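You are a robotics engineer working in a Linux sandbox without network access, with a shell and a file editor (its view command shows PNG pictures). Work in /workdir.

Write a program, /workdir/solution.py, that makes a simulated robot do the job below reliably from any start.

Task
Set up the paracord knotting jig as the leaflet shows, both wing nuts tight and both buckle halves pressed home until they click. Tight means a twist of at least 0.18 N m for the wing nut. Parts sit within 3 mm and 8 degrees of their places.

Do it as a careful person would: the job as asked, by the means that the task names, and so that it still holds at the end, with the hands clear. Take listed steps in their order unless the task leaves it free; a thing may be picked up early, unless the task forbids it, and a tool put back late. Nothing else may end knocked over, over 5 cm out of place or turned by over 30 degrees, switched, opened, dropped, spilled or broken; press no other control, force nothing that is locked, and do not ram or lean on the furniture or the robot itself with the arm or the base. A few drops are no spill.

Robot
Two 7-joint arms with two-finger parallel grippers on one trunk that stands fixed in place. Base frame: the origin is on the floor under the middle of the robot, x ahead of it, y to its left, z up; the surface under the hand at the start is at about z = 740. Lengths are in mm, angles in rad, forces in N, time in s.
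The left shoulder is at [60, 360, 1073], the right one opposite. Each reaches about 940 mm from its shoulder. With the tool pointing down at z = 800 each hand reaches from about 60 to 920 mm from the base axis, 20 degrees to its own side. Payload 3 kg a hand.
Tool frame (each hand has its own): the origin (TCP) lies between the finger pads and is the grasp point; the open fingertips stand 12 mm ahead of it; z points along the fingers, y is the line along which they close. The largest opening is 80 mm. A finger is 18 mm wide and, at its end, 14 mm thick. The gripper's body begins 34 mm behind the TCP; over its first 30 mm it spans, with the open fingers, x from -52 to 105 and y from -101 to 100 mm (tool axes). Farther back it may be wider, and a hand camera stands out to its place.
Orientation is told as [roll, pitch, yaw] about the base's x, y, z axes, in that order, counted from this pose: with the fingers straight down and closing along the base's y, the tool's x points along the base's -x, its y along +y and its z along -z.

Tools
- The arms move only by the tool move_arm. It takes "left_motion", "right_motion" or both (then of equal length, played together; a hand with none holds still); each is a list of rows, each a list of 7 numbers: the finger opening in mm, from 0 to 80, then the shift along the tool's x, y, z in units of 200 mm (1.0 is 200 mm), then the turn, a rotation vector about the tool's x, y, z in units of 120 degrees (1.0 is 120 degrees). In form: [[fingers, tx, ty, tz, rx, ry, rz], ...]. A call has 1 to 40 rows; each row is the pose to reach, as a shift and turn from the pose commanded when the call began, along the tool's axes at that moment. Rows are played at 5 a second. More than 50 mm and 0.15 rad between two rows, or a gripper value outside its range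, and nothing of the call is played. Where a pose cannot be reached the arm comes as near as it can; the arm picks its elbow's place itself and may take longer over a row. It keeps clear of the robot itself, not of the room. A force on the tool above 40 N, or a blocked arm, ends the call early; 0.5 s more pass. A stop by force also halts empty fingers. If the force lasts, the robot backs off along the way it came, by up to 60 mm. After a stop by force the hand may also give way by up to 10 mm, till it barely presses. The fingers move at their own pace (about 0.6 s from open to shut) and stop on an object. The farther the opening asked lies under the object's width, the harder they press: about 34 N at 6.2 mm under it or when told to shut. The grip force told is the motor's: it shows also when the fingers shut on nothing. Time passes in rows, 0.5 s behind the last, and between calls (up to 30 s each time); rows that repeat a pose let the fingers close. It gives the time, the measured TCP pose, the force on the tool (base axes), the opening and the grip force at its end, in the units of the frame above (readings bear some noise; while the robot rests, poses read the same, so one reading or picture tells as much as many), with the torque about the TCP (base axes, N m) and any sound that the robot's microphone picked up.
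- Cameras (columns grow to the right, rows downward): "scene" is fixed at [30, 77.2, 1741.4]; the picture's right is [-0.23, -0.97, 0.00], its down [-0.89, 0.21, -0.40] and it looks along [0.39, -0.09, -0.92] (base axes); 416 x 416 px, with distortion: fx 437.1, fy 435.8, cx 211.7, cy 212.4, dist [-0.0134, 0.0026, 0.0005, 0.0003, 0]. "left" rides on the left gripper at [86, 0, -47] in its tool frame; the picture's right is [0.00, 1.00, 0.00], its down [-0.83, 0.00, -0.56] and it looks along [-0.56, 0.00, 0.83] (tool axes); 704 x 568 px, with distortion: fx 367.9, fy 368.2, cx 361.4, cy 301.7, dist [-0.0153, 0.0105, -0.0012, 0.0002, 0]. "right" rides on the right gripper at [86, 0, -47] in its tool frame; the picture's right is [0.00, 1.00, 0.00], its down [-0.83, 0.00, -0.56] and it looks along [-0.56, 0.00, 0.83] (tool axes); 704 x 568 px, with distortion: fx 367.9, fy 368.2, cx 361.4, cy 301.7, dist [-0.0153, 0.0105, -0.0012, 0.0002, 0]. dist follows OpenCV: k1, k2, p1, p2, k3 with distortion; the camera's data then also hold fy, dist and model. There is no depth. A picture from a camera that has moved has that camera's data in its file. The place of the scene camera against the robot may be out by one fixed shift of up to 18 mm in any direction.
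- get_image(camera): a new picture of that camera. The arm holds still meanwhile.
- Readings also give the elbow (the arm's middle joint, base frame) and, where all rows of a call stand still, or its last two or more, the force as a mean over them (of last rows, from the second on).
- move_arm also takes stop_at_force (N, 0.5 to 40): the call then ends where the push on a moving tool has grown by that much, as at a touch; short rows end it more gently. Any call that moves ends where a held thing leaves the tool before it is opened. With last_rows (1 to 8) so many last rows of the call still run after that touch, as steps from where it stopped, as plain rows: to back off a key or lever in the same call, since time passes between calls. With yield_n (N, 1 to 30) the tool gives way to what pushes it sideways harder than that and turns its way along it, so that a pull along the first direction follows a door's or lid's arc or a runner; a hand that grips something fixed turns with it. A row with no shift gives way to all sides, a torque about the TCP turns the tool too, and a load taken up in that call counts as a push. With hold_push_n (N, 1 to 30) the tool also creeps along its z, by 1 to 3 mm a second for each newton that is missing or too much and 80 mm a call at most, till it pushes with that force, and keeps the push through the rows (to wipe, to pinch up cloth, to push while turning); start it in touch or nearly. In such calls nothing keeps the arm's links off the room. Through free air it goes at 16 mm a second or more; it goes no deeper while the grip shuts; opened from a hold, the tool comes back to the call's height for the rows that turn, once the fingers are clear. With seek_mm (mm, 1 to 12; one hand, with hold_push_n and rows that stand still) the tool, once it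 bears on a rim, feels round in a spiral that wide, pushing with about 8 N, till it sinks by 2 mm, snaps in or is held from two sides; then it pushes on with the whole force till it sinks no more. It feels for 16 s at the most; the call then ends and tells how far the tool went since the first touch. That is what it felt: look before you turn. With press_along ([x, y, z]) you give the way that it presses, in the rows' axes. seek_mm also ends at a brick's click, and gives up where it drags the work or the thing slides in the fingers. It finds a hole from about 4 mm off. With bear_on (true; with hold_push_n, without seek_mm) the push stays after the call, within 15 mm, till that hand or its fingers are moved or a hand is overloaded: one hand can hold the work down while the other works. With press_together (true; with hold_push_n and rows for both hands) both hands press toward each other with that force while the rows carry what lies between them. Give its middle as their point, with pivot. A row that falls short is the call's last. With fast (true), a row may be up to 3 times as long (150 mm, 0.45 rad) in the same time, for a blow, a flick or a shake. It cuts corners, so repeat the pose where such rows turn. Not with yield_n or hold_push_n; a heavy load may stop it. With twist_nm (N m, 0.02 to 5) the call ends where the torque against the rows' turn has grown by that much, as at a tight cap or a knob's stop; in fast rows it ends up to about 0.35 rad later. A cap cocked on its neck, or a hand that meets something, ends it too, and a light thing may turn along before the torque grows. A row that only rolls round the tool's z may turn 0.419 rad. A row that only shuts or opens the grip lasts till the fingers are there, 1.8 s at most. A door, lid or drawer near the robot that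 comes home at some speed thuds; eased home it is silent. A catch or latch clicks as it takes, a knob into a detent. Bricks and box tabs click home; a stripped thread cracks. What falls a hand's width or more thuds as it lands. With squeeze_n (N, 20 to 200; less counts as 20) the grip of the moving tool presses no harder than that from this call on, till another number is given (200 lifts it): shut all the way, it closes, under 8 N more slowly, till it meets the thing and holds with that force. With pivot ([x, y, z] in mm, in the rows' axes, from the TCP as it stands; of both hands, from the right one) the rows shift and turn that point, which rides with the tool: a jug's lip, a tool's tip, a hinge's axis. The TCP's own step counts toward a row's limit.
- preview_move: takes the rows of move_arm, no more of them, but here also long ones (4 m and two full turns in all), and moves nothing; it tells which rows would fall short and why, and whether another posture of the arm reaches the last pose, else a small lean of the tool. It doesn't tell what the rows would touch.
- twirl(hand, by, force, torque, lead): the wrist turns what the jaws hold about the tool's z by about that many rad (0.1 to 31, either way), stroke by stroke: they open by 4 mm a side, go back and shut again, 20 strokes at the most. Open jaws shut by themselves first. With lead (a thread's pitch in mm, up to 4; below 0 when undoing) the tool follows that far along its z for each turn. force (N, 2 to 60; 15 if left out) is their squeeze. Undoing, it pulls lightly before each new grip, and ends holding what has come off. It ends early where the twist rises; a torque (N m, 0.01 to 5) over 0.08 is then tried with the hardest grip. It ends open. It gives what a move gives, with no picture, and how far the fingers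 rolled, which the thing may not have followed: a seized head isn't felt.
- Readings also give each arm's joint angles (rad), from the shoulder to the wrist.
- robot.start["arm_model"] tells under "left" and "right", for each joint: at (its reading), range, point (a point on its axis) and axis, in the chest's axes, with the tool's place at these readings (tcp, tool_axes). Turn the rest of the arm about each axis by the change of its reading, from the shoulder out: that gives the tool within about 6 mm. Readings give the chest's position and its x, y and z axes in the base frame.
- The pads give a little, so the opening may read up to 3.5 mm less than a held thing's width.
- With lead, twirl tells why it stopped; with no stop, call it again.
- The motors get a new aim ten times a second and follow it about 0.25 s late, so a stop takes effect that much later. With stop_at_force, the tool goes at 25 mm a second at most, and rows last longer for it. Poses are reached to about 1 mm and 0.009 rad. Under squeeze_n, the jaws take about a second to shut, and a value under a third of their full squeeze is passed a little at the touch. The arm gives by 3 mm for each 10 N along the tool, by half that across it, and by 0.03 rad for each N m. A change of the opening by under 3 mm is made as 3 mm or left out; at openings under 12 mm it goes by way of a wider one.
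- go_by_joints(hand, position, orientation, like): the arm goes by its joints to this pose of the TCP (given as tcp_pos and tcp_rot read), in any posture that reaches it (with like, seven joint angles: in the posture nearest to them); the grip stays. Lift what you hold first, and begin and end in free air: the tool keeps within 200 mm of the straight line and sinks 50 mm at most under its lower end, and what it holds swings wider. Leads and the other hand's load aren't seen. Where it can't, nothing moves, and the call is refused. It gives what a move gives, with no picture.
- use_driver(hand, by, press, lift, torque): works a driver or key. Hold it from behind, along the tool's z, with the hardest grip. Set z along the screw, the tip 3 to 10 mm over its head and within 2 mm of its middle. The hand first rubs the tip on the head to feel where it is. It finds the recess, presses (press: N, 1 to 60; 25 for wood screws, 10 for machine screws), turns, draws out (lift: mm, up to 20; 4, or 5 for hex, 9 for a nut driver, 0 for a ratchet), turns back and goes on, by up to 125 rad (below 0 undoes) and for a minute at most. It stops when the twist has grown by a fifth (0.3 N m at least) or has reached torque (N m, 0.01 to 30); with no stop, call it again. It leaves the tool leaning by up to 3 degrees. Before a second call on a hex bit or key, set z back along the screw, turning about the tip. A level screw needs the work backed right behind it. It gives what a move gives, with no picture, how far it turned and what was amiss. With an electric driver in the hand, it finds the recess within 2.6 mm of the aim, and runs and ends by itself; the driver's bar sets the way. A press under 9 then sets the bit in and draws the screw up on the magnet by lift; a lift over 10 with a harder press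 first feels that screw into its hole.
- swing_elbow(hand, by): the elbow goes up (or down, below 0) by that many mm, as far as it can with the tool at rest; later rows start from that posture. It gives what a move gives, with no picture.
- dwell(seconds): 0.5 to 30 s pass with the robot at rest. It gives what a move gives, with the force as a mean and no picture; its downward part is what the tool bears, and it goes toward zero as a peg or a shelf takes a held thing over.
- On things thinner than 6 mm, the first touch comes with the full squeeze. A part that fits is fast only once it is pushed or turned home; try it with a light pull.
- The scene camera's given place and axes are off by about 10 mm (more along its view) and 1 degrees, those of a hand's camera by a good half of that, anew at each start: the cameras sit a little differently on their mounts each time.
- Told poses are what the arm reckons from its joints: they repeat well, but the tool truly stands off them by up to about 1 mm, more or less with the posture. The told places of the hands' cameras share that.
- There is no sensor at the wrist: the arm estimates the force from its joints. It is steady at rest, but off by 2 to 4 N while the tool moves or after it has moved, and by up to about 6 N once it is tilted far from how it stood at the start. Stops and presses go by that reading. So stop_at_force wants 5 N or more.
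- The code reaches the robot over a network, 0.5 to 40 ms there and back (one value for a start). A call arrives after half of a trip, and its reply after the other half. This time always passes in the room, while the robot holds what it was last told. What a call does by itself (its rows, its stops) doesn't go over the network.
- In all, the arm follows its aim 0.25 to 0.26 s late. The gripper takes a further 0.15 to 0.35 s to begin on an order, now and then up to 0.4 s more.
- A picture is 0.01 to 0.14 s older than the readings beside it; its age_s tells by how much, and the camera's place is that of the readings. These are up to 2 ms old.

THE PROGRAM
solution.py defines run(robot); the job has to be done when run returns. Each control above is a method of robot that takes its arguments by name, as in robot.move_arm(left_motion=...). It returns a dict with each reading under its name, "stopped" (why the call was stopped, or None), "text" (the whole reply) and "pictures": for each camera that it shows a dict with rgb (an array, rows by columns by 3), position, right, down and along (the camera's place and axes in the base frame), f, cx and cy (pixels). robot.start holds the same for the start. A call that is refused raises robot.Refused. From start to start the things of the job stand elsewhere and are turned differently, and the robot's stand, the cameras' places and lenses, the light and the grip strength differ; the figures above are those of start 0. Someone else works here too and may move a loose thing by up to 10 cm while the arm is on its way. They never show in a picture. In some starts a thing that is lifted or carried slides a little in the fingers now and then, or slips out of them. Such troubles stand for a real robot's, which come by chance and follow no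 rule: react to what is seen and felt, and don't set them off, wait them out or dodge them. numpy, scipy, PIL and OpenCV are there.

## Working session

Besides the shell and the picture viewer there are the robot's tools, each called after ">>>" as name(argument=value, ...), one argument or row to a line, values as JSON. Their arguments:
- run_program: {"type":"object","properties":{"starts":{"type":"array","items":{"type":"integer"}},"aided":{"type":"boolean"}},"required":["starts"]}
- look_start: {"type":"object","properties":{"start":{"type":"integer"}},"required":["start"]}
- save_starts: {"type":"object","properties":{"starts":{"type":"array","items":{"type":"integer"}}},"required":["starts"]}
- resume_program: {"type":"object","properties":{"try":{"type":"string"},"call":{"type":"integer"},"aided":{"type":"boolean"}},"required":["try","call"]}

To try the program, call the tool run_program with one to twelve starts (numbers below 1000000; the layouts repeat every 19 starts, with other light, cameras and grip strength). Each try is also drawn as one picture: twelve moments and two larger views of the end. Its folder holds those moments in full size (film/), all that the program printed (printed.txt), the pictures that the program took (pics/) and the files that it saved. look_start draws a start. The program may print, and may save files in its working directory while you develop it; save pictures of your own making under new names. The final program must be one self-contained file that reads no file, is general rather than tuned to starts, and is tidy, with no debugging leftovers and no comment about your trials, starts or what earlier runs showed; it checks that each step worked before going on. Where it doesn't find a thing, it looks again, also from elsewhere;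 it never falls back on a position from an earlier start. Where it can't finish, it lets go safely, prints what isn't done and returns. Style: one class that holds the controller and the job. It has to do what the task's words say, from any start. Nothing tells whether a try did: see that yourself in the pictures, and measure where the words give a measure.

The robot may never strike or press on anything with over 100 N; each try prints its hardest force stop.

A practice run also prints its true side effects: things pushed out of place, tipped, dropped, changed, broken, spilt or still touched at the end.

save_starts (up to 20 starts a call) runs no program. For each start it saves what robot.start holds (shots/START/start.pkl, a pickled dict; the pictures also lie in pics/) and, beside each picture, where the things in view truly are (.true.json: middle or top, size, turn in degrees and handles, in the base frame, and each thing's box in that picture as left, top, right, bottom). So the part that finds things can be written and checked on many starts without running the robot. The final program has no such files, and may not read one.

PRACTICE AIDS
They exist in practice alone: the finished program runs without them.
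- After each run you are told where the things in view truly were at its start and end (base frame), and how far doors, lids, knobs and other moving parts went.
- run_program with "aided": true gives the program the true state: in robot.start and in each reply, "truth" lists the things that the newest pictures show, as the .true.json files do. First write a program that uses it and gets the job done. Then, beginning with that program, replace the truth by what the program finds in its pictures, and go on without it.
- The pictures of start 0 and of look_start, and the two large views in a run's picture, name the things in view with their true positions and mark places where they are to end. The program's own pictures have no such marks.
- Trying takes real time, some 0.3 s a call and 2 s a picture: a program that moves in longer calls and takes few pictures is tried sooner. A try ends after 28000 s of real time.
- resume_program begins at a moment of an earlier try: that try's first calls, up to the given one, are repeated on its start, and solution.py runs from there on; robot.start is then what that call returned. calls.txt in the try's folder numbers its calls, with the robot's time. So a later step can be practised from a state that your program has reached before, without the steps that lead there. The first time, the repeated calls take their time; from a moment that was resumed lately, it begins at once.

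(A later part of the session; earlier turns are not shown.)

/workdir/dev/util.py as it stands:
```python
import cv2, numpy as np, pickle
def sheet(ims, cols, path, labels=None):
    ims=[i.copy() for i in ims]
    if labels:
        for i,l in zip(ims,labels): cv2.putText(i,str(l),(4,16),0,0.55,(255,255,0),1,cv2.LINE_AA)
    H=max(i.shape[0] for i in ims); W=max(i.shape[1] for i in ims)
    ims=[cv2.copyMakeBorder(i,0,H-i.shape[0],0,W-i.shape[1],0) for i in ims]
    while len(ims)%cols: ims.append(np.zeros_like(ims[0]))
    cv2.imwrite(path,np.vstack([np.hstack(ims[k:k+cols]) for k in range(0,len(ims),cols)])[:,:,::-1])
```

```bash
cd /workdir && sed -n 1,270p src/j_job.py
```

```text
# ---------------------------------------------------------------- the robot and the job

class JigSetter:
    """Sets up the knotting jig. A step that goes wrong raises RuntimeError, and is then tried afresh."""

    def __init__(self, robot):
        self.robot, self.reading = robot, robot.start
        self.hands = [Record(name=name, side=side, mount=np.eye(4), mat=None, held=None)
                      for name, side in (("left", 1), ("right", -1))]
        for hand in self.hands:
            hand.aim, hand.opening = self.tool(hand), self.read(hand, "gripper_width")
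            hand.camera = inverse(hand.aim) @ told_pose(robot.start["pictures"][hand.name])
        self.scene = Record(board=None, leaflet=None, racks=[], mat=None, mat_half=None)
        self.loose, self.fitted, self.mishaps = [], [], []

    # ------------------------------------------------------------ arms

    def read(self, hand, what):
        return self.reading[f"{hand.name}_{what}"]

    def tool(self, hand):
        turn = Rotation.from_euler("xyz", self.read(hand, "tcp_rot")).as_matrix()
        return pose(self.read(hand, "tcp_pos"), turn @ TOOL_DOWN)

    def other(self, hand):
        return self.hands[hand is self.hands[0]]

    def play(self, hand, poses, **options):
        """Send the tool through these poses, one a row. Tells whether that was stopped."""
        for first in range(0, len(poses), 40):
            batch = poses[first:first + 40]
            rows = [[hand.opening, *D[:3, 3] / 200, *turn_of(D) / np.radians(120)] for D in inverse(hand.aim) @ batch]
            self.reading = self.robot.move_arm(**{f"{hand.name}_motion": np.array(rows).tolist()}, **options)
            hand.aim = self.tool(hand) if self.reading["stopped"] or "hold_push_n" in options else batch[-1]
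            if self.reading["stopped"]:
                return True
        return False

    def rows(self, hand, targets, speed):
        stops = [hand.aim, *targets]
        return [T for a, b in zip(stops, targets) for T in between(hand.side, a, b, speed / 5, 0.14)]

    def move(self, hand, *targets, speed=220, rest=0, **options):
        """Move through free air, and check that the tool got there."""
        stopped = self.play(hand, self.rows(hand, targets, speed) + [targets[-1]] * rest, **options)
        if stopped or norm(self.tool(hand)[:3, 3] - targets[-1][:3, 3]) > 15:
            hand.aim = self.tool(hand)
            self.mishaps.append((hand.side, targets[-1]))
            raise RuntimeError(f"the {hand.name} hand did not get there: {self.reading['stopped']}")

    def settle(self, hand, target, tolerance=0.7):
        """Bring the tool exactly to a pose nearby."""
        for _ in range(3):
            self.move(hand, target, speed=60, rest=2)
            miss = inverse(target) @ self.tool(hand)
            if norm(miss[:3, 3]) < tolerance and norm(turn_of(miss)) < 0.009:
                return
            hand.aim = self.tool(hand)

    def rise(self, hand, height, speed=100):
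        self.move(hand, moved(hand.aim, Z * height), speed=speed)

    def grip(self, hand, opening):
        hand.opening = float(np.clip(opening, 0, 80))
        self.play(hand, [hand.aim])
        return self.read(hand, "gripper_width")

    def holds(self, hand):
        return hand.held is not None and -4.5 < self.read(hand, "gripper_width") - hand.held.width < 2.5

    def obstacles(self, without=None):
        """All that is known to be in the way, as (body, pose)."""
        scene, board = self.scene, self.scene.board
        things = [(RACK, T) for T in scene.racks] + [(LEAFLET, scene.leaflet), (BOARD, board), (BENCH, flat(0, 0, TABLE))]
        things += [(part.kind.body, board @ part.pose) for part in self.fitted]
        return things + [(part.kind.body, part.pose) for part in self.loose if part is not without]

    def bulk(self, hand):
        """The hand and its load, as (body, pose in the tool frame)."""
        if hand.held:
            return [(hand_shape(round(hand.held.width)), np.eye(4)), (hand.held.kind.body, hand.held.pose)]
        return [(hand_shape(round(hand.opening)), np.eye(4))]

    def travel(self, hand, goal, rest=0):
        """Move to the goal by the lowest way on which the hand and its load clear everything."""
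        start, idle = hand.aim, self.other(hand)
        obstacles = self.obstacles() + [(body, idle.aim @ at) for body, at in self.bulk(idle)]
        room = lambda T: min(gaps(body, T @ at, obstacles).min() for body, at in self.bulk(hand))
        ends = [(T[:2, 3], room(T) - 1) for T in (start, goal)]
        wanted = lambda T: min(18, *(tight + 0.1 * norm(T[:2, 3] - place) for place, tight in ends))
        shortest = min(ARM_FOLDED, *(stretch(hand.side, T) - 1 for T in (start, goal)))
        ways = [[start, goal]]
        for back in (0, 80, 160, -80):
            for rise in (0, 30, 60, 100, 150):
                z = max(start[2, 3], goal[2, 3]) + rise
                up, over = (moved(T, Z * (z - T[2, 3])) for T in (start, goal))
                x = max(up[0, 3], over[0, 3]) - back
                aside = [moved(T, X * (x - T[0, 3]) * (back < 0 or x < T[0, 3])) for T in (up, over)]
                ways.append([start, *(off_shoulder(hand.side, T) for T in (up, *aside, over)), goal])
        for way in ways:
            legs = [(a, b) for a, b in zip(way, way[1:]) if not np.allclose(a, b)]
            poses = [T for a, b in legs for T in between(hand.side, a, b, 22, 0.2)]
            if all(stretch(hand.side, T) > shortest for T in poses) and all(room(T) >= wanted(T) for T in poses):
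                return self.move(hand, *[b for _, b in legs] or [goal], rest=rest)
        self.mishaps.append((hand.side, goal))
        raise RuntimeError(f"no clear way for the {hand.name} hand")

    def park(self, hand):
        """Take the hand out of the way, and put its arm back into an easy posture."""
        place = tool_pose((320, hand.side * 500, 1050))
        if norm(hand.aim[:3, 3] - place[:3, 3]) > 1:
            self.travel(hand, place)
            self.reading = self.robot.go_by_joints(hand=hand.name, position=place[:3, 3].tolist(),
                                                   orientation=[0, 0, 0], like=[0, -0.6, 0, 2.6, 0, 1.0, 0])

    # ------------------------------------------------------------ looking

    def look(self, hand):
        """A picture from the hand's camera; the arm has to be at rest."""
        picture = self.robot.get_image(camera=hand.name)["pictures"][hand.name]
        tool = pose(self.tool(hand)[:3, 3], told_pose(picture)[:3, :3] @ hand.camera[:3, :3].T)
        view = make_view(picture, tool @ hand.camera, hand.mount)
        view.tool, view.opening = tool, self.read(hand, "gripper_width")
        view.blockers = [(finger_cover(round(view.opening)), tool)]
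        view.blockers += [(LEAFLET, self.scene.leaflet)] * (self.scene.leaflet is not None)
        mat = mat_colour(view.image)
        view.mat = hand.mat = hand.mat if mat is None else mat
        return view

    def look_at(self, hand, point, distance, yaw=0.0, lean=0.0):
        camera = tool_pose((0, 0, 0), yaw, lean) @ hand.camera
        self.travel(hand, tool_pose(point - distance * camera[:3, 2] - camera[:3, 3], yaw, lean), rest=3)
        return self.look(hand)

    def find_board(self):
        """Look over the bench with both hands, find the board, and gauge both cameras on it."""
        for ahead in (450, 560, 380):
            views = []
            for hand in self.hands:
                hand.opening = 80.0
                self.move(hand, tool_pose((ahead, 25 + hand.side * 190, 1090), lean=-0.3), rest=3)
                views.append(self.look(hand))
                hand.mount = seat_camera(views[-1])
            grid = make_grid((250, -600), (1000, 600), 4)
            score, board = find_slabs(views, BOARD, "light wood", grid, TABLE + BOARD_HEIGHT, 2 * BOARD_HALF)[0]
            if score > 0.25:
                break
        else:
            raise RuntimeError("the board was not found")
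        self.scene.board = board
        self.scene.leaflet = find_leaflet(views, make_grid(board[:2, 3] + (40, -400), board[:2, 3] + (300, 400), 3), TABLE)
        for hand in self.hands:
            self.park(self.other(hand))
            spot = board[:3, 3] + Y * hand.side * 70
            near = [self.look_at(hand, spot, 220, *angles) for angles in ((0, 0), (0.8, 0), (0, -0.55))]
            hand.mount, self.scene.board = calibrate(near, self.scene.board)
            mine = views[hand is self.hands[1]]
            mine.camera = mine.told @ hand.mount
            views += near + self.survey_side(hand)
        return views

    def survey_side(self, hand, shift=0.0):
        """Pictures from above of the hand's half of the bench."""
        views = []
        for x, y in ((-130, 40), (-130, 300), (60, 330)):
            place = self.scene.board[:2, 3] + (x + shift, hand.side * (y - shift))
            self.travel(hand, tool_pose((*place, 970), lean=-0.42), rest=3)
            views.append(self.look(hand))
        return views

    def take_stock(self, views, thorough=False):
        """Find the mat, the racks and the parts that are still loose."""
        scene, middle = self.scene, self.scene.board[:2, 3]
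        if scene.mat is None:
            scene.leaflet = find_leaflet(views, make_grid(middle + (40, -400), middle + (300, 400), 3), TABLE)
            for view in views:
                view.blockers[1:] = [(LEAFLET, scene.leaflet)]
            scene.mat, scene.mat_half = find_mat(views, make_grid(middle - (450, 650), middle + (450, 650), 4), TABLE)
        racks = find_slabs(views, RACK, "dark wood", make_grid(middle - (330, 520), middle + (280, 520), 4),
                           scene.board[2, 3], 2 * RACK_HALF)
        scene.racks = [T for score, T in racks[:2] if score > 0.42]
        self.loose = []
        for name in SEARCH_ORDER:
            self.search(views, KINDS[name], middle, (330, 520), thorough)

    def missing(self, kind):
        held = [hand.held for hand in self.hands if hand.held]
        return kind.count - sum(part.kind is kind for part in self.loose + self.fitted + held)

    def search(self, views, kind, middle, half, thorough):
        """Look for the missing parts of one kind within this distance of the middle."""
        scene, grid = self.scene, make_grid(middle - half, middle + half, 2)
        region = inside(scene.mat, scene.mat_half + 70, grid.places)
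        region &= ~inside(scene.leaflet @ pose((90, 0, 0)), (90, 212), grid.places)
        fitted = [Record(kind=part.kind, pose=scene.board @ part.pose) for part in self.fitted]
        if self.missing(kind):
            self.loose += find_parts(views, kind, self.missing(kind), grid, scene, region, self.loose + fitted, thorough)

    def confirm(self, view, part):
        """Find the part afresh in a near view. Tells whether it still lies as it was thought to."""
        ground = part.pose @ inverse(part.way.pose)
        yaws = yaw_of(ground) + (np.array([0, -0.07, 0.07]) if part.way.period else np.zeros(1))
        fit = lay([view], part.kind, part.way, *ground[:3, 3], yaws, 4)
        if fit.score > 0.3:
            part.pose = fit.pose
            return True
        self.loose = [other for other in self.loose if other is not part]
        self.search([view], part.kind, part.pose[:2, 3], (150, 150), True)
        return False

    def gauge_load(self, hand, view):
        """Measure how the part sits in the fingers."""
        held, tool = hand.held, view.tool
        body, slack = held.kind.body, [1.5, 0.5, 0.7, 0.01, 0.02, 0.01]
        fit = refine([view], body, tool @ held.pose, tool, slack, (5, 4, 3, 2, 1.5))
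        tries = [tool @ pose(turn=Y * angle) @ held.pose for angle in np.arange(-10, 11) * 0.04]
        slid = [refine([view], body, T, tool, slack) for _, T in sweep(view, body, tries, 12, tool[:3, [0, 2]].T, 1.5)[:3]]
        score, fit = max([(support(view, body, fit)[0], fit)] + [(support(view, body, T)[0] - 0.08, T) for T in slid],
                         key=lambda r: r[0])
        self.note("load", score, inverse(tool) @ fit @ inverse(held.pose), view)
        if score > 0.25:
            held.pose = inverse(tool) @ fit
        view.blockers.append((body, tool @ held.pose))

    def gauge_board(self, view):
        """Measure where the board is now; it is light, and slides."""
        known, blockers = self.scene.board, list(view.blockers)
        for span, angles in ((4, [0]), (40, np.arange(-12, 13) * 0.012)):
            for _, T in sweep(view, BOARD, [known @ flat(0, 0, 0, angle) for angle in angles], span, blur=1.5)[:3]:
                view.blockers = blockers + [(part.kind.body, T @ part.pose) for part in self.fitted]
                fit = refine([view], BOARD, T, T, [3, 3, 0, 0, 0, 0.01])
                score = support(view, BOARD, fit)[0]
                view.blockers = blockers
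                self.note("board", score, inverse(known) @ fit)
                if score > 0.45:
                    self.scene.board = fit
                    return
        raise RuntimeError("the board is not where it was")

    def gauge_base(self, view, step):
        """The pose of what the step's part goes on, as this view shows it."""
        self.gauge_board(view)
        base, board = self.base(step), self.scene.board
        view.blockers += [(part.kind.body, board @ part.pose) for part in self.fitted if part is not base]
        view.blockers += [(BOARD, board)] * (base is not None)
        body = base.kind.body if base else only(BOARD, norm(BOARD.points - step.place[:3, 3]) < 85)
        T = board @ base.pose if base else board
        fit = refine([view], body, T, T @ pose(step.place[:3, 3]), [1.0, 1.0, 0.3, 0, 0, 0.01 if base else 0.002])
        score = support(view, body, fit)[0]
        self.note("base", score, inverse(T @ step.place) @ fit @ step.place, view)
        return fit if score > 0.25 else T

    def base(self, step):
        return next((part for part in self.fitted if part.kind.name == step.base), None)

    def goal(self, step):
        """The part's place in the board's frame."""
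        return self.base(step).pose @ step.place if self.base(step) else step.place

    # ------------------------------------------------------------ planning

    def hold(self, hand, grip, poses, obstacles, rooms=FINGER_ROOMS, limit=np.inf):
        """The easiest way to come down on a part with this grip, at one of these poses of the part.

        Its cost is infinite where none is in reach and leaves room for the hand."""
        best, options = Record(cost=limit, hand=hand, grip=grip), []
        for T in poses:
            tool = T @ grip.pose
            cost = max(strain(hand.side, tool), strain(hand.side, moved(tool, Z * HOVER))) + 3 * abs(grip.lean)
            for side, U in self.mishaps:
```

```bash
cd /workdir && sed -n 270,530p src/j_job.py; cat dev/harness.py dev/x1.py dev/p1.py dev/p2.py dev/see.py
```

```text
            for side, U in self.mishaps:
                likeness_ = np.exp(-norm((U - tool)[:2, 3]) / 40 - norm(turn_of(inverse(U) @ tool)) / 0.3)
                cost += 8 * likeness_ * (side == hand.side)
            options.append((cost, T, tool))
        for cost, T, tool in sorted(options, key=lambda option: option[0]):
            for opening in np.minimum(grip.width + np.array(rooms), 80):
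                room = gaps(hand_shape(round(opening)), tool, obstacles) if cost < best.cost else np.zeros(1)
                total = cost + 4 * np.exp(-room / 4).sum()
                if room.min() > 1.5 and total < best.cost:
                    best.cost, best.pose, best.opening = total, T, opening
        best.cost = best.cost if best.cost < limit else np.inf
        return best

    def screwing(self, hand, grip, T, obstacles):
        """The hand on a nut at this pose, turned to where a half turn of it can begin."""
        middle = attitude(hand.side, T @ grip.pose)[1]
        stroke = [self.hold(hand, grip, [T @ flat(0, 0, 0, angle - middle)], obstacles, [WING_ROOM])
                  for angle in np.linspace(np.pi / 2, -np.pi / 2, 9)]
        return Record(**{**vars(stroke[0]), "cost": max(option.cost for option in stroke)})

    def fittings(self, step):
        """The ways to hold the step's part at its place, cheapest first."""
        kind, T = step.kind, self.scene.board @ self.goal(step)
        grips, obstacles = fitting_grips(kind, UPRIGHT_GRIPS[kind.name][1]), nearby(self.obstacles(), T)
        if kind.name == "wing nut":
            options = [self.screwing(hand, grips[0], T, obstacles) for hand in self.hands]
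        else:
            options = [self.hold(hand, grip, T @ turns(kind.period), obstacles, [9.0])
                       for hand in self.hands for grip in grips]
        options = [option for option in options if option.cost < np.inf]
        for option in options:
            option.turn = inverse(T) @ option.pose
            option.cost += 3 * abs(option.grip.lean) + 1.5 * (option.grip.place != grips[0].place)
        return sorted(options, key=lambda option: option.cost)

    def cheapest(self, part, options, obstacles):
        """The best of these ways (cost so far, hand, grip, details) to take the part."""
        best, poses = Record(cost=np.inf), part.pose @ turns(part.way.period)
        obstacles = nearby(obstacles, part.pose) + [(part.kind.body, part.pose)]
        for cost, hand, grip, details in options:
            if cost < best.cost:
                plan = self.hold(hand, grip, poses, obstacles, limit=best.cost - cost)
                if plan.cost < np.inf:
                    best = Record(**{**vars(plan), "cost": cost + plan.cost, "fitting": None, "tilt": 0.0, **details})
                    best.part, best.turn = part, inverse(part.pose) @ plan.pose
        return best

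    def plan_pick(self, part, fittings, obstacles):
        """The cheapest way to take the part so that it can be fitted: as it stands, handed over, or stood up first."""
        kind, way = part.kind, part.way
        if way.upright:
            options = [(f.cost, f.hand, upright_grip(kind, f.grip.place, f.grip.lean, f.grip.flip, way.seat), {"fitting": f})
                       for f in fittings]
        elif kind.name == "wing nut":
            options = [(4 * tilt, hand, grip, {"tilt": tilt}) for hand in self.hands for grip, tilt in tipping_grips(kind)]
        else:
            clear = CROSSWISE_GRIPS[kind.name][0][1] + 27 * ("buckle" not in kind.name)
            options = [(f.cost + 0.5 * rank, self.other(f.hand), grip, {"fitting": f})
                       for f in fittings if f.grip.place[1] > clear and abs(f.grip.lean) < 0.4
                       for rank, grip in enumerate(giving_grips(kind))]
        return self.cheapest(part, options, obstacles)

    def plan_carry(self, part, obstacles):
        """The cheapest way to take the part just to put it down elsewhere."""
        grips = carrying_grips(part.kind, part.way)
        return self.cheapest(part, [(0.0, hand, grip, {}) for grip in grips for hand in self.hands], obstacles)

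    def free_places(self, kind, way, obstacles):
        """Poses for a part on open ground of the mat or between the end blocks, the roomiest and nearest first."""
        scene = self.scene
        grid = make_grid(scene.board[:2, 3] - 450, scene.board[:2, 3] + 450, 5)
        shelf = inside(scene.board @ pose((-51, -12, 0)), (50, 37), grid.places)
        free = inside(scene.mat, scene.mat_half - 10, grid.places)
        free &= ~inside(scene.leaflet @ pose((200, 0, 0)), (210, 220), grid.places)
        for body, T in obstacles:
            if body is not BENCH:
                free &= ~covers(body, T, grid.places, 0) | shelf & (body is BOARD)
        room = cv2.distanceTransform(free.astype(np.uint8), cv2.DIST_L2, 3) * grid.step
        places, options = grid.places[::4, ::4][free[::4, ::4]], []
        heights = scene.board[2, 3] - BOARD_HEIGHT * ~shelf[::4, ::4][free[::4, ::4]]
        for yaw in np.arange(12 if way.period else 1) * np.pi / 6:
            footprint = apply(flat(0, 0, 0, yaw) @ way.pose, kind.body.sparse[::3])[:, :2]
            clear = sample(room, (places[:, None] + footprint - grid.places[0, 0]) / grid.step)[..., 0].min(1)
            options += [(norm(place - (430, 0)) / 200 + 3 * np.exp(-gap / 25), flat(*place, z, yaw) @ way.pose)
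                        for place, z, gap in zip(places, heights, clear) if gap > 12]
        return [T for _, T in sorted(options, key=lambda option: option[0])]

    def plan_put(self, plan, fittings, obstacles):
        """Where to set the part down so that it can be taken again for fitting. A nut is let go of at a tilt."""
        kind, best = plan.part.kind, Record(cost=np.inf)
        way = kind.standing if plan.tilt or plan.part.way.upright else kind.lying
        let_go = pose(Z * 7 * np.sin(plan.tilt), Y * plan.tilt)
        for count, T in enumerate(self.free_places(kind, way, obstacles)[:3000]):
            spins = turns(2 * np.pi if way.period else 0)
            put = self.hold(plan.hand, plan.grip, T @ spins @ let_go, nearby(obstacles, T), [plan.opening - plan.grip.width],
                            best.cost - 2)
            if put.cost < np.inf:
                put.part = Record(kind=kind, way=way, pose=T)
                put.cost += self.plan_pick(put.part, fittings, obstacles).cost if fittings else 0
                best = min(best, put, key=lambda option: option.cost)
            if best.cost < 8 + count / 40:
                break
        if best.cost == np.inf:
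            raise RuntimeError(f"there is no place to put the {kind.name} down")
        return best

    def plan_fetch(self, step):
        """What to pick up next for this step, and where to put it down if it cannot be fitted from that grip."""
        fittings, parts = self.fittings(step), [part for part in self.loose if part.kind is step.kind]
        if not fittings or not parts:
            raise RuntimeError(f"the {step.kind.name} was not found" if fittings else "its place cannot be reached")
        plan = min((self.plan_pick(part, fittings, self.obstacles(part)) for part in parts), key=lambda p: p.cost)
        detour = fittings[0].cost + 6
        if plan.cost > detour + 2:
            carry = min((self.plan_carry(part, self.obstacles(part)) for part in parts), key=lambda p: p.cost)
            plan = carry if carry.cost + detour < plan.cost else plan
        if plan.cost == np.inf:
            raise RuntimeError(f"the {step.kind.name} cannot be reached")
        if plan.fitting is None:
            plan.put = self.plan_put(plan, fittings, self.obstacles(plan.part))
        return plan

    # ------------------------------------------------------------ handling

    def pick(self, plan):
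        """Take the part, after a last look at it. Tells False if it is not where it was."""
        hand, part, grip = plan.hand, plan.part, plan.grip
        self.park(self.other(hand))
        hand.opening = plan.opening
        self.travel(hand, moved(part.pose @ plan.turn @ grip.pose, Z * HOVER), rest=3)
        if not self.confirm(self.look(hand), part):
            return False
        target = part.pose @ plan.turn @ grip.pose
        self.settle(hand, moved(target, Z * 30))
        if self.play(hand, self.rows(hand, [target], 25), stop_at_force=9) and self.tool(hand)[2, 3] > target[2, 3] + 1.5:
            self.mishaps.append((hand.side, target))
            raise RuntimeError(f"the fingers met something on the way to the {part.kind.name}")
        self.loose = [other for other in self.loose if other is not part]
        self.take(hand, part, part.pose @ plan.turn, grip)
        self.rise(hand, 22, speed=40)
        self.rise(hand, 30)
        self.check_load(hand)
        return True

    def take(self, hand, part, T, grip):
        """Shut the fingers on the part at this pose."""
        slip = (inverse(self.tool(hand)) @ T @ grip.pose)[:3, 3] * (1, 0, 1)
        self.grip(hand, grip.width - 9)
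        hand.held = Record(kind=part.kind, way=part.way, pose=moved(inverse(grip.pose), slip), width=grip.width)
        self.check_load(hand)

    def put_down(self, put):
        hand = put.hand
        target = put.pose @ inverse(hand.held.pose)
        self.travel(hand, moved(target, Z * 45))
        self.check_load(hand)
        self.settle(hand, moved(target, Z * 12))
        self.lower(hand, moved(target, Z * 0.5), overshoot=0)
        self.release(hand, put.opening)
        self.loose.append(put.part)
        self.rise(hand, 60)

    def hand_over(self, taker, grip):
        """Pass a part that was taken lying to the other hand, which takes it by its head."""
        giver = self.other(taker)
        part = giver.held
        self.travel(giver, tool_pose((max(self.scene.board[0, 3] - 130, 410), 0, 940), taker.side * np.pi / 2, 0.87), rest=3)
        self.check_load(giver)
        self.gauge_load(giver, self.look(giver))
        T = min((self.tool(giver) @ part.pose @ turn for turn in turns(np.pi)),
                key=lambda T: strain(taker.side, T @ grip.pose))
        taker.opening = grip.width + 12
        self.travel(taker, T @ grip.pose @ pose(-Z * 70))
        self.settle(taker, T @ grip.pose @ pose(-Z * 25))
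        self.move(taker, T @ grip.pose, speed=25, stop_at_force=9)
        self.take(taker, Record(kind=part.kind, way=part.kind.standing), T, grip)
        self.release(giver, part.width + 14)
        self.move(giver, giver.aim @ pose(-Z * 80), speed=100)
        self.park(giver)
        self.check_load(taker)

    def check_load(self, hand):
        if not self.holds(hand):
            raise RuntimeError(f"the {hand.held.kind.name} is not in the {hand.name} hand")

    def release(self, hand, opening):
        self.grip(hand, opening)
        hand.held = None

    def lower(self, hand, target, overshoot=3.0, force=7):
        """Let the tool down to the target until it meets something. Tells how far above the target it stays."""
        self.play(hand, self.rows(hand, [moved(target, -Z * overshoot)], 15), stop_at_force=force)
        return self.tool(hand)[2, 3] - target[2, 3]

    def feel(self, hand, target, force=9):
        """Feel round for the hole while pressing down, and go in. Tells how far above the target the tool stays."""
        down = hand.aim[:3, :3].T @ -Z
        self.play(hand, [hand.aim] * 3, hold_push_n=force, seek_mm=2.5, press_along=down.tolist())
        return self.tool(hand)[2, 3] - target[2, 3]

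    def line_up(self, hand, step, turn):
        """Bring the held part right over its place. Gives the tool's pose for the part in place."""
        target = self.scene.board @ self.goal(step) @ turn @ inverse(hand.held.pose)
        self.travel(hand, moved(target, Z * (step.entry + 20)), rest=3)
        self.check_load(hand)
        view = self.look(hand)
        self.gauge_load(hand, view)
        target = self.gauge_base(view, step) @ step.place @ turn @ inverse(hand.held.pose)
        self.settle(hand, moved(target, Z * (step.entry + 4)), 0.5)
        return target

    def insert(self, hand, step, turn):
        """Put the held part in its place."""
        slack = min(3.5, step.entry / 2 + 1)
        for _ in range(3):
            target = self.line_up(hand, step, turn)
            short = self.lower(hand, target)
            self.note("lower", short, (inverse(target) @ self.tool(hand))[:3, 3])
            for _ in range(2):
                if short > slack:
                    short = self.feel(hand, target)
                    self.note("feel", short, (inverse(target) @ self.tool(hand))[:3, 3])
            if short <= slack:
                return
            self.rise(hand, step.entry + 15 - short, speed=40)
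        raise RuntimeError(f"the {step.kind.name} does not go into its place")

    # ------------------------------------------------------------ the job

    def fetch(self, step):
        """Get a part for this step into a hand, upright. Gives the way to fit it."""
        for _ in range(8):
            plan = self.plan_fetch(step)
            self.note("plan", plan)
            if not self.pick(plan):
                continue
            if plan.fitting is None:
                self.put_down(plan.put)
                continue
            if not plan.part.way.upright:
                self.hand_over(plan.fitting.hand, plan.fitting.grip)
            return plan.fitting
        raise RuntimeError(f"no {step.kind.name} could be taken")

    def do_step(self, step):
        fitting = self.fetch(step)
        hand = fitting.hand
        self.insert(hand, step, fitting.turn)
        self.release(hand, fitting.opening)
        self.fitted.append(Record(kind=step.kind, pose=self.goal(step) @ fitting.turn, step=step))
        self.rise(hand, 55)



# ================================================================ dev harness
import pickle, io, base64, time, traceback
np.set_printoptions(precision=2, suppress=True, linewidth=200)
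_IDS = {id(k): ('k', n) for n, k in KINDS.items()}
_IDS.update({id(w): ('w', n, i) for n, k in KINDS.items() for i, w in enumerate(k.rests)})
_IDS.update({id(s): ('s', i) for i, s in enumerate(STEPS)})
class _P(pickle.Pickler):
    def persistent_id(s, o): return _IDS.get(id(o))
class _U(pickle.Unpickler):
    def persistent_load(s, p): return KINDS[p[1]] if p[0] == 'k' else STEPS[p[1]] if p[0] == 's' else KINDS[p[1]].rests[p[2]]
class Proxy:
    def __init__(s, r, n=0): s.r, s.n, s.start, s.Refused, s.truth, s.t = r, n, r.start, r.Refused, None, 0
    def __getattr__(s, name):
        def f(**kw):
            s.n += 1; out = getattr(s.r, name)(**kw); s.t = out.get('time_s', s.t)
            txt = out.get('text', '')
            extra = [l for l in txt.split('\n') if l and 'joints allow' not in l and not l.startswith(('time_s', 'left_', 'right_', 'chest')) and name != 'get_image']
            if extra and 'FORCE' not in ''.join(extra).replace('the force on the tool changed by as much as was asked','FORCE'): print(f'   [{s.n} {name}]', ' / '.join(extra).replace('the force on the tool changed by as much as was asked','FORCE').split('; the commanded')[0][:260])
            if out.get('truth') is not None: s.truth = out['truth']
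            return out
        return f
KNOWN = ('text', 'stopped', 'time_s', 'pictures', 'truth')
class Dev(JigSetter):
    def __init__(s, robot):
        s.notes = []
        if CFG.get('resume'):
            n, st = _U(io.BytesIO(base64.b64decode(CFG['resume']))).load(); s.__dict__.update(st); s.robot = Proxy(robot, n)
        else: super().__init__(Proxy(robot))
    def checkpoint(s):
        b = io.BytesIO(); _P(b).dump((s.robot.n, {k: v for k, v in s.__dict__.items() if k not in ('robot', 'notes')}))
        open(f'ck{s.robot.n}.pkl', 'wb').write(b.getvalue()); s.save()
    def save(s):
        with open('notes.pkl', 'wb') as f: _P(f).dump(s.notes)
    def look(s, hand):
        v = super().look(hand); v.call = s.robot.n; v.hand = hand.name
        s.notes.append(('view', v.call, hand.name, v.tool, v.told, v.camera, v.opening, s.robot.truth)); return v
    def say(s, *a): print(f'{s.robot.n:4d} {s.robot.t:6.1f}', *a, flush=True)
    def note(s, tag, *a):
        if tag in ('load', 'base', 'check', 'board'):
            s.say(tag, round(a[0], 2), a[1][:3, 3], np.degrees(turn_of(a[1])))
        elif tag == 'plan':
            p = a[0]
            if p.cost < np.inf: s.say('plan', p.part.kind.name, p.part.pose[:3, 3].round(), p.hand.name, 'cost %.2f lean %.2f' % (p.cost, p.grip.lean), 'yaw %.2f' % attitude(p.hand.side, p.part.pose @ p.turn @ p.grip.pose)[0][2])
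            else: s.say('no plan')
        else: s.say(tag, *[np.round(x, 2) if isinstance(x, (float, np.ndarray, np.floating)) else x for x in a])
    def gauge_base(s, view, step):
        T = super().gauge_base(view, step); hand = s.hands[view.hand == 'right']
        s.notes.append(('fit', view.call, [(hand.held.kind.name, view.tool @ hand.held.pose), (step.base, T)])); return T
    def state(s, hand, tag=''):
        s.say(tag, hand.name, s.tool(hand)[:3, 3], 'F', s.read(hand, 'contact_force'), 'T', s.read(hand, 'wrist_torque'), 'w', s.read(hand, 'gripper_width'), s.read(hand, 'gripper_force'))
def run(robot):
    job = Dev(robot)
    try: experiment(job)
    except Exception: print(traceback.format_exc()[-500:])
    job.save()
def experiment(j):
    if not CFG.get('resume'):
        t=time.time(); views=j.find_board(); j.say('found',j.scene.board[:3,3],[h.mount[:3,3] for h in j.hands],round(time.time()-t))
        j.take_stock([v for v in views if v.tool[2,3]>940]); j.say('stock',' '.join(f'{p.kind.name[:3]}{p.score*100:.0f}' for p in j.loose),round(time.time()-t))
        j.checkpoint()
    for i in CFG['steps']:
        j.say('== step',i,STEPS[i].kind.name); j.do_step(STEPS[i]); j.checkpoint()
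    for h in j.hands: j.park(h)
"""offline planner test"""
exec(open('/workdir/dev/lib.py').read())
def job(i):
    sc,ch=pickle.load(open(f'dev/v/F{i}.pkl','rb'))
    j=JigSetter.__new__(JigSetter); j.scene=sc; j.fitted=[]; j.mishaps=[]
    j.hands=[Record(name=n,side=s,held=None,opening=80,aim=tool_pose((320,s*500,1050))) for n,s in (('left',1),('right',-1))]
    j.loose=[Record(kind=KINDS[n],pose=T,way=KINDS[n].rests[w]) for n,s,T,w in ch]; return j
if __name__=='__main__':
  for i in map(int,sys.argv[1:]):
    j=job(i); t0=time.time(); out=[]
    for st in STEPS:
        o=st.kind.name[:3]+':'
        for _ in range(4):
            try: p=j.plan_fetch(st)
            except RuntimeError as e: o+='FAIL '+str(e); j.loose=[q for q in j.loose if q is not next(r for r in j.loose if r.kind is st.kind)]; p=None; break
            o+=f"{p.hand.name[0]}{'n'*int(p.opening-p.grip.width<6)}{'' if p.grip.lean==0 else '%+.0f'%(p.grip.lean*100)}"+('(%.0f)'%p.cost if p.cost>8 else '')
            j.loose=[q for q in j.loose if q is not p.part]
            if p.fitting is None: j.loose.append(p.put.part); o+='>' if p.tilt else '>>'; o+='B'*bool(p.put.part.pose[2,3]>755)
            else: break
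        j.fitted.append(Record(kind=st.kind,pose=j.goal(st)@(p.fitting.turn if p and p.fitting else np.eye(4)))); out.append(o)
    print(i,' '.join(out),round(time.time()-t0),flush=True)
exec(open('/workdir/dev/p1.py').read().rsplit("\nif __name__",1)[0])
def nm(b): return next((k for k,v in {**BODIES,'BOARD':BOARD,'RACK':RACK,'LEAF':LEAFLET,'BENCH':BENCH}.items() if v is b))
def why(j,h,T,op):
    s=max(strain(h.side,T),strain(h.side,moved(T,Z*70)))
    if s==np.inf: return 'reach(%d,%d,r%.1f)'%(stretch(h.side,T),stretch(h.side,moved(T,Z*70)),attitude(h.side,T)[1])
    g=min((gaps(hand_shape(round(op)),T,[o]).min(),nm(o[0])) for o in j.obstacles())
    return '%s %.1f'%(g[1],g[0])
if __name__=='__main__':
  for a in sys.argv[1:]:
    i,name=a.split(':'); j=job(int(i))
    for p in j.loose:
        if not p.kind.name.startswith(name): continue
        print(a,p.pose[:3,3].round(),'yaw %.2f'%yaw_of(p.pose@inverse(p.way.pose)))
        for h in j.hands:
            print('   ',h.name[0],' | '.join('%.2f/%d %s'%(g.lean,g.flip,why(j,h,p.pose@g.pose,g.width+10)) for g in all_grips(p.kind,p.way) if abs(g.lean) in (0,.35))) 
"""see.py run call[:x,y,r] ... : pictures of a run (turned upright), with the fitted outlines"""
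exec(open('/workdir/dev/lib.py').read()); CFG={}
exec(open('/workdir/dev/harness.py').read())
def notes(run): return _U(open(glob.glob(f'/workdir/runs/{run}*/notes.pkl')[0],'rb')).load()
def view_of(run,call,N=None):
    N=N or notes(run); n=next(n for n in N if n[0]=='view' and n[1]==call)
    V=[m[1] for m in N if m[0]=='view' and m[2]==n[2]]; f=sorted(glob.glob(f'/workdir/runs/{run}*/pics/*_{n[2]}.png'),key=lambda f:int(f.split('/')[-1].split('_')[0]))[V.index(call)-len(V)]; J=json.load(open(f[:-3]+'json')); J['rgb']=cv2.imread(f)[:,:,::-1]
    v=make_view(J,n[4]); v.camera=n[5]; v.tool=n[3]; v.opening=n[6]; v.blockers=[(finger_cover(round(n[6])),n[3])]; v.mat=mat_colour(v.image); v.hand=n[2]
    v.fits=[(BOARD if k=='board' else BODIES[k],T) for m in N if m[0]=='fit' and m[1]==call for k,T in m[2]]
    return v
if __name__=='__main__':
    run=sys.argv[1]; N=notes(run); ims=[]
    for a in sys.argv[2:]:
        c,*z=a.split(':'); raw=c.endswith('r'); v=view_of(run,int(c.rstrip('r')),N); it=[] if raw else v.fits
        if z:
            d,r=map(float,z[0].split(',')); im=draw(v,it,apply(v.tool,(0,0,d)),r=r,z=250/r)
        else: im=draw(v,it,None,z=1)
        cv2.putText(im,a,(3,14),0,0.5,(255,255,0)); ims.append(im)
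    sheet(ims,min(len(ims),4 if ims[0].shape[1]<600 else 3),'/workdir/dev/v/a.png')
```

View /workdir/start0/pics/000_scene.png

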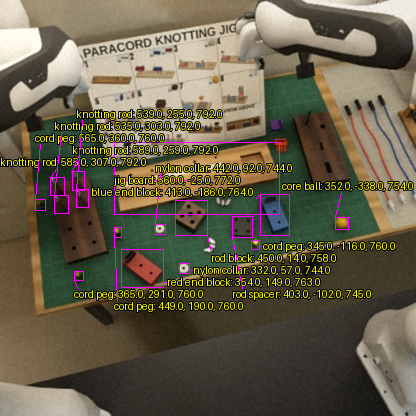

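```bash
cd /workdir && ls dev dev/v runs start0/pics | head -150; cat dev/lib.py | head -60
```

```text
dev:
FP.pkl
P0.pkl
ba.py
base.py
build.py
c1.py
c2.py
c3.py
c4.py
c5.py
c6.py
cal0.pkl
cal19.pkl
e1.py
e2.py
e3.py
e4.py
e5.py
f1.py
f2.py
harness.py
lib.py
m1.py
m2.py
m3.py
m4.py
m5.py
m6.py
m7.py
m8.py
p1.py
p2.py
p3.py
racks.pkl
see.py
t1.py
t2.py
t3.py
t4.py
t5.py
t6.py
util.py
v
x1.py
x2.py
x3.py
x4.py

dev/v:
F0.pkl
F1.pkl
F10.pkl
F11.pkl
F12.pkl
F13.pkl
F14.pkl
F15.pkl
F16.pkl
F17.pkl
F18.pkl
F2.pkl
F3.pkl
F4.pkl
F5.pkl
F6.pkl
F7.pkl
F8.pkl
F9.pkl
a.png
b.png
c.png
lf0.png
lf1.png
lf2.png
sc0.png
sc12.png
sc16.png
sc4.png
sc8.png

runs:
002_start4
003_start0
004_start0
005_start0
006_start0
007_start0
007_start1
008_start10
008_start2
008_start3
008_start4
008_start5
008_start6
008_start7
008_start8
008_start9
009_start11
009_start12
009_start13
009_start14
009_start15
009_start16
009_start17
009_start18
010_start1
011_start0
012_start0
013_start0
014_start0
015_start0
016_start0

start0/pics:
000_left.json
000_left.png
000_right.json
000_right.png
000_scene.json
000_scene.png
import sys,glob,pickle,json,time
sys.path.insert(0,'/workdir/dev')
from util import sheet
for _f in sorted(glob.glob('/workdir/src/[a-z]_*.py')): exec(compile(open(_f).read(),_f,'exec'))
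np.set_printoptions(precision=2,suppress=True,linewidth=170)
def data(i): return pickle.load(open(glob.glob(f'/workdir/runs/00[789]_start{i}/log.pkl')[0],'rb'))
def tool_of(r,h): return pose(r[h+'_tcp_pos'],Rotation.from_euler('xyz',r[h+'_tcp_rot']).as_matrix()@TOOL_DOWN)
def u8(im,g=0.7): return (255*(np.clip(im,0,255)/255.)**g).astype(np.uint8)
def draw(view,items,centre=None,r=80,z=3,g=0.7):
    if centre is None: c=np.array([352,284]); x0,y0,w,h=0,0,704,568
    else:
        c=project(view,np.array(centre,float)); x0,y0,w,h=int(c[0]-r),int(c[1]-r),2*r,2*r
    M=np.array([[z,0,-x0*z],[0,z,-y0*z]],float)
    im=cv2.warpAffine(u8(view.image,g),M,(int(w*z),int(h*z)),flags=cv2.INTER_CUBIC)
    for k,(b,T) in enumerate(items):
        l=outline(view,b,T)
        if l is None: continue
        for p in l.pixels: cv2.circle(im,tuple((((p-[x0,y0])*z)*8).round().astype(int)),6,[(0,255,255),(255,0,255),(255,255,0)][k%3],-1,cv2.LINE_AA,3)
    return np.ascontiguousarray(im[::-1,::-1])
def top_view(view, frame, half, scale):
    xs, ys = (np.arange(-h, h + scale / 2, scale) for h in half)
    points = apply(frame, np.dstack([*np.meshgrid(xs, ys), np.zeros((len(ys), len(xs)))]))
    return sample(view.image, project(view, points)), points
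def ortho(view,F,half,sc=0.15,tick=5,g=0.6):
    im,_=top_view(view,F,half,sc); im=np.ascontiguousarray(u8(im,g)[::-1]); ov=im.copy()
    for ax in (0,1):
        for t in range(-int(half[ax]//tick)*tick,int(half[ax])+1,tick):
            c=(255,255,0) if t==0 else (0,255,255)
            if ax==0: p=int(round((t+half[0])/sc)); cv2.line(ov,(p,0),(p,9999),c,1); cv2.putText(im,str(t),(p-8,im.shape[0]-3),0,0.33,(255,255,255)) if t%(2*tick)==0 else 0
            else: p=int(round((half[1]-t)/sc)); cv2.line(ov,(0,p),(9999,p),c,1); cv2.putText(im,str(t),(0,p+3),0,0.33,(255,255,255)) if t%(2*tick)==0 else 0
    return cv2.addWeighted(im,0.8,ov,0.2,0)
from scipy.spatial import cKDTree
def icp(P,free,build,reaches=(4,3,2,1.5,1.5),prior={},quiet=False):
    """build(P)->list of (view,body,T); generic parameter fit (dev only)."""
    P=dict(P); P0=dict(P)
    for reach in reaches:
        items=build(P); meas=[]
        for v,b,T in items:
            l=outline(v,b,T)
            if l is None: meas.append(None); continue
            o,s=find_edges(v,l,reach); meas.append((l,o,s))
        J=[]
        for k in free:
            h=0.002 if k.startswith('a') else 0.1
            Q=dict(P); Q[k]+=h; col=[]
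            for (v,b,T),m in zip(build(Q),meas):
                if m is None: continue
                l=m[0]; px=project(v,apply(T,b.points)); 
                # match: same orientation, nearest in 3D
                b3=np.hstack([apply(T,b.points),b.along@T[:3,:3].T*0]); 
                tg=unit(project(v,apply(T,b.points+0.5*b.along))-px)
                key=lambda p,t: np.hstack([p,3*np.column_stack([t[:,0]**2-t[:,1]**2,2*t[:,0]*t[:,1]])])
                d,i=cKDTree(key(b3[:,:3],tg)).query(key(l.points,l.tangent))
                n=tg[i][:,::-1]*[1,-1]; n*=np.sign((n*l.normal).sum(1))[:,None]
                col.append(np.where(d<2,((px[i]-l.pixels)*n).sum(1)/h,0))
            J.append(np.concatenate(col))
        J=np.array(J).T
        o=np.concatenate([m[1] for m in meas if m]); s=np.concatenate([m[2] for m in meas if m]); w=np.concatenate([m[0].weight for m in meas if m])
        sig=np.array([prior.get(k,0.05 if k.startswith('a') else 5.) for k in free]); dr=np.array([P[k]-P0[k] for k in free])
        st=np.zeros(len(free))
```

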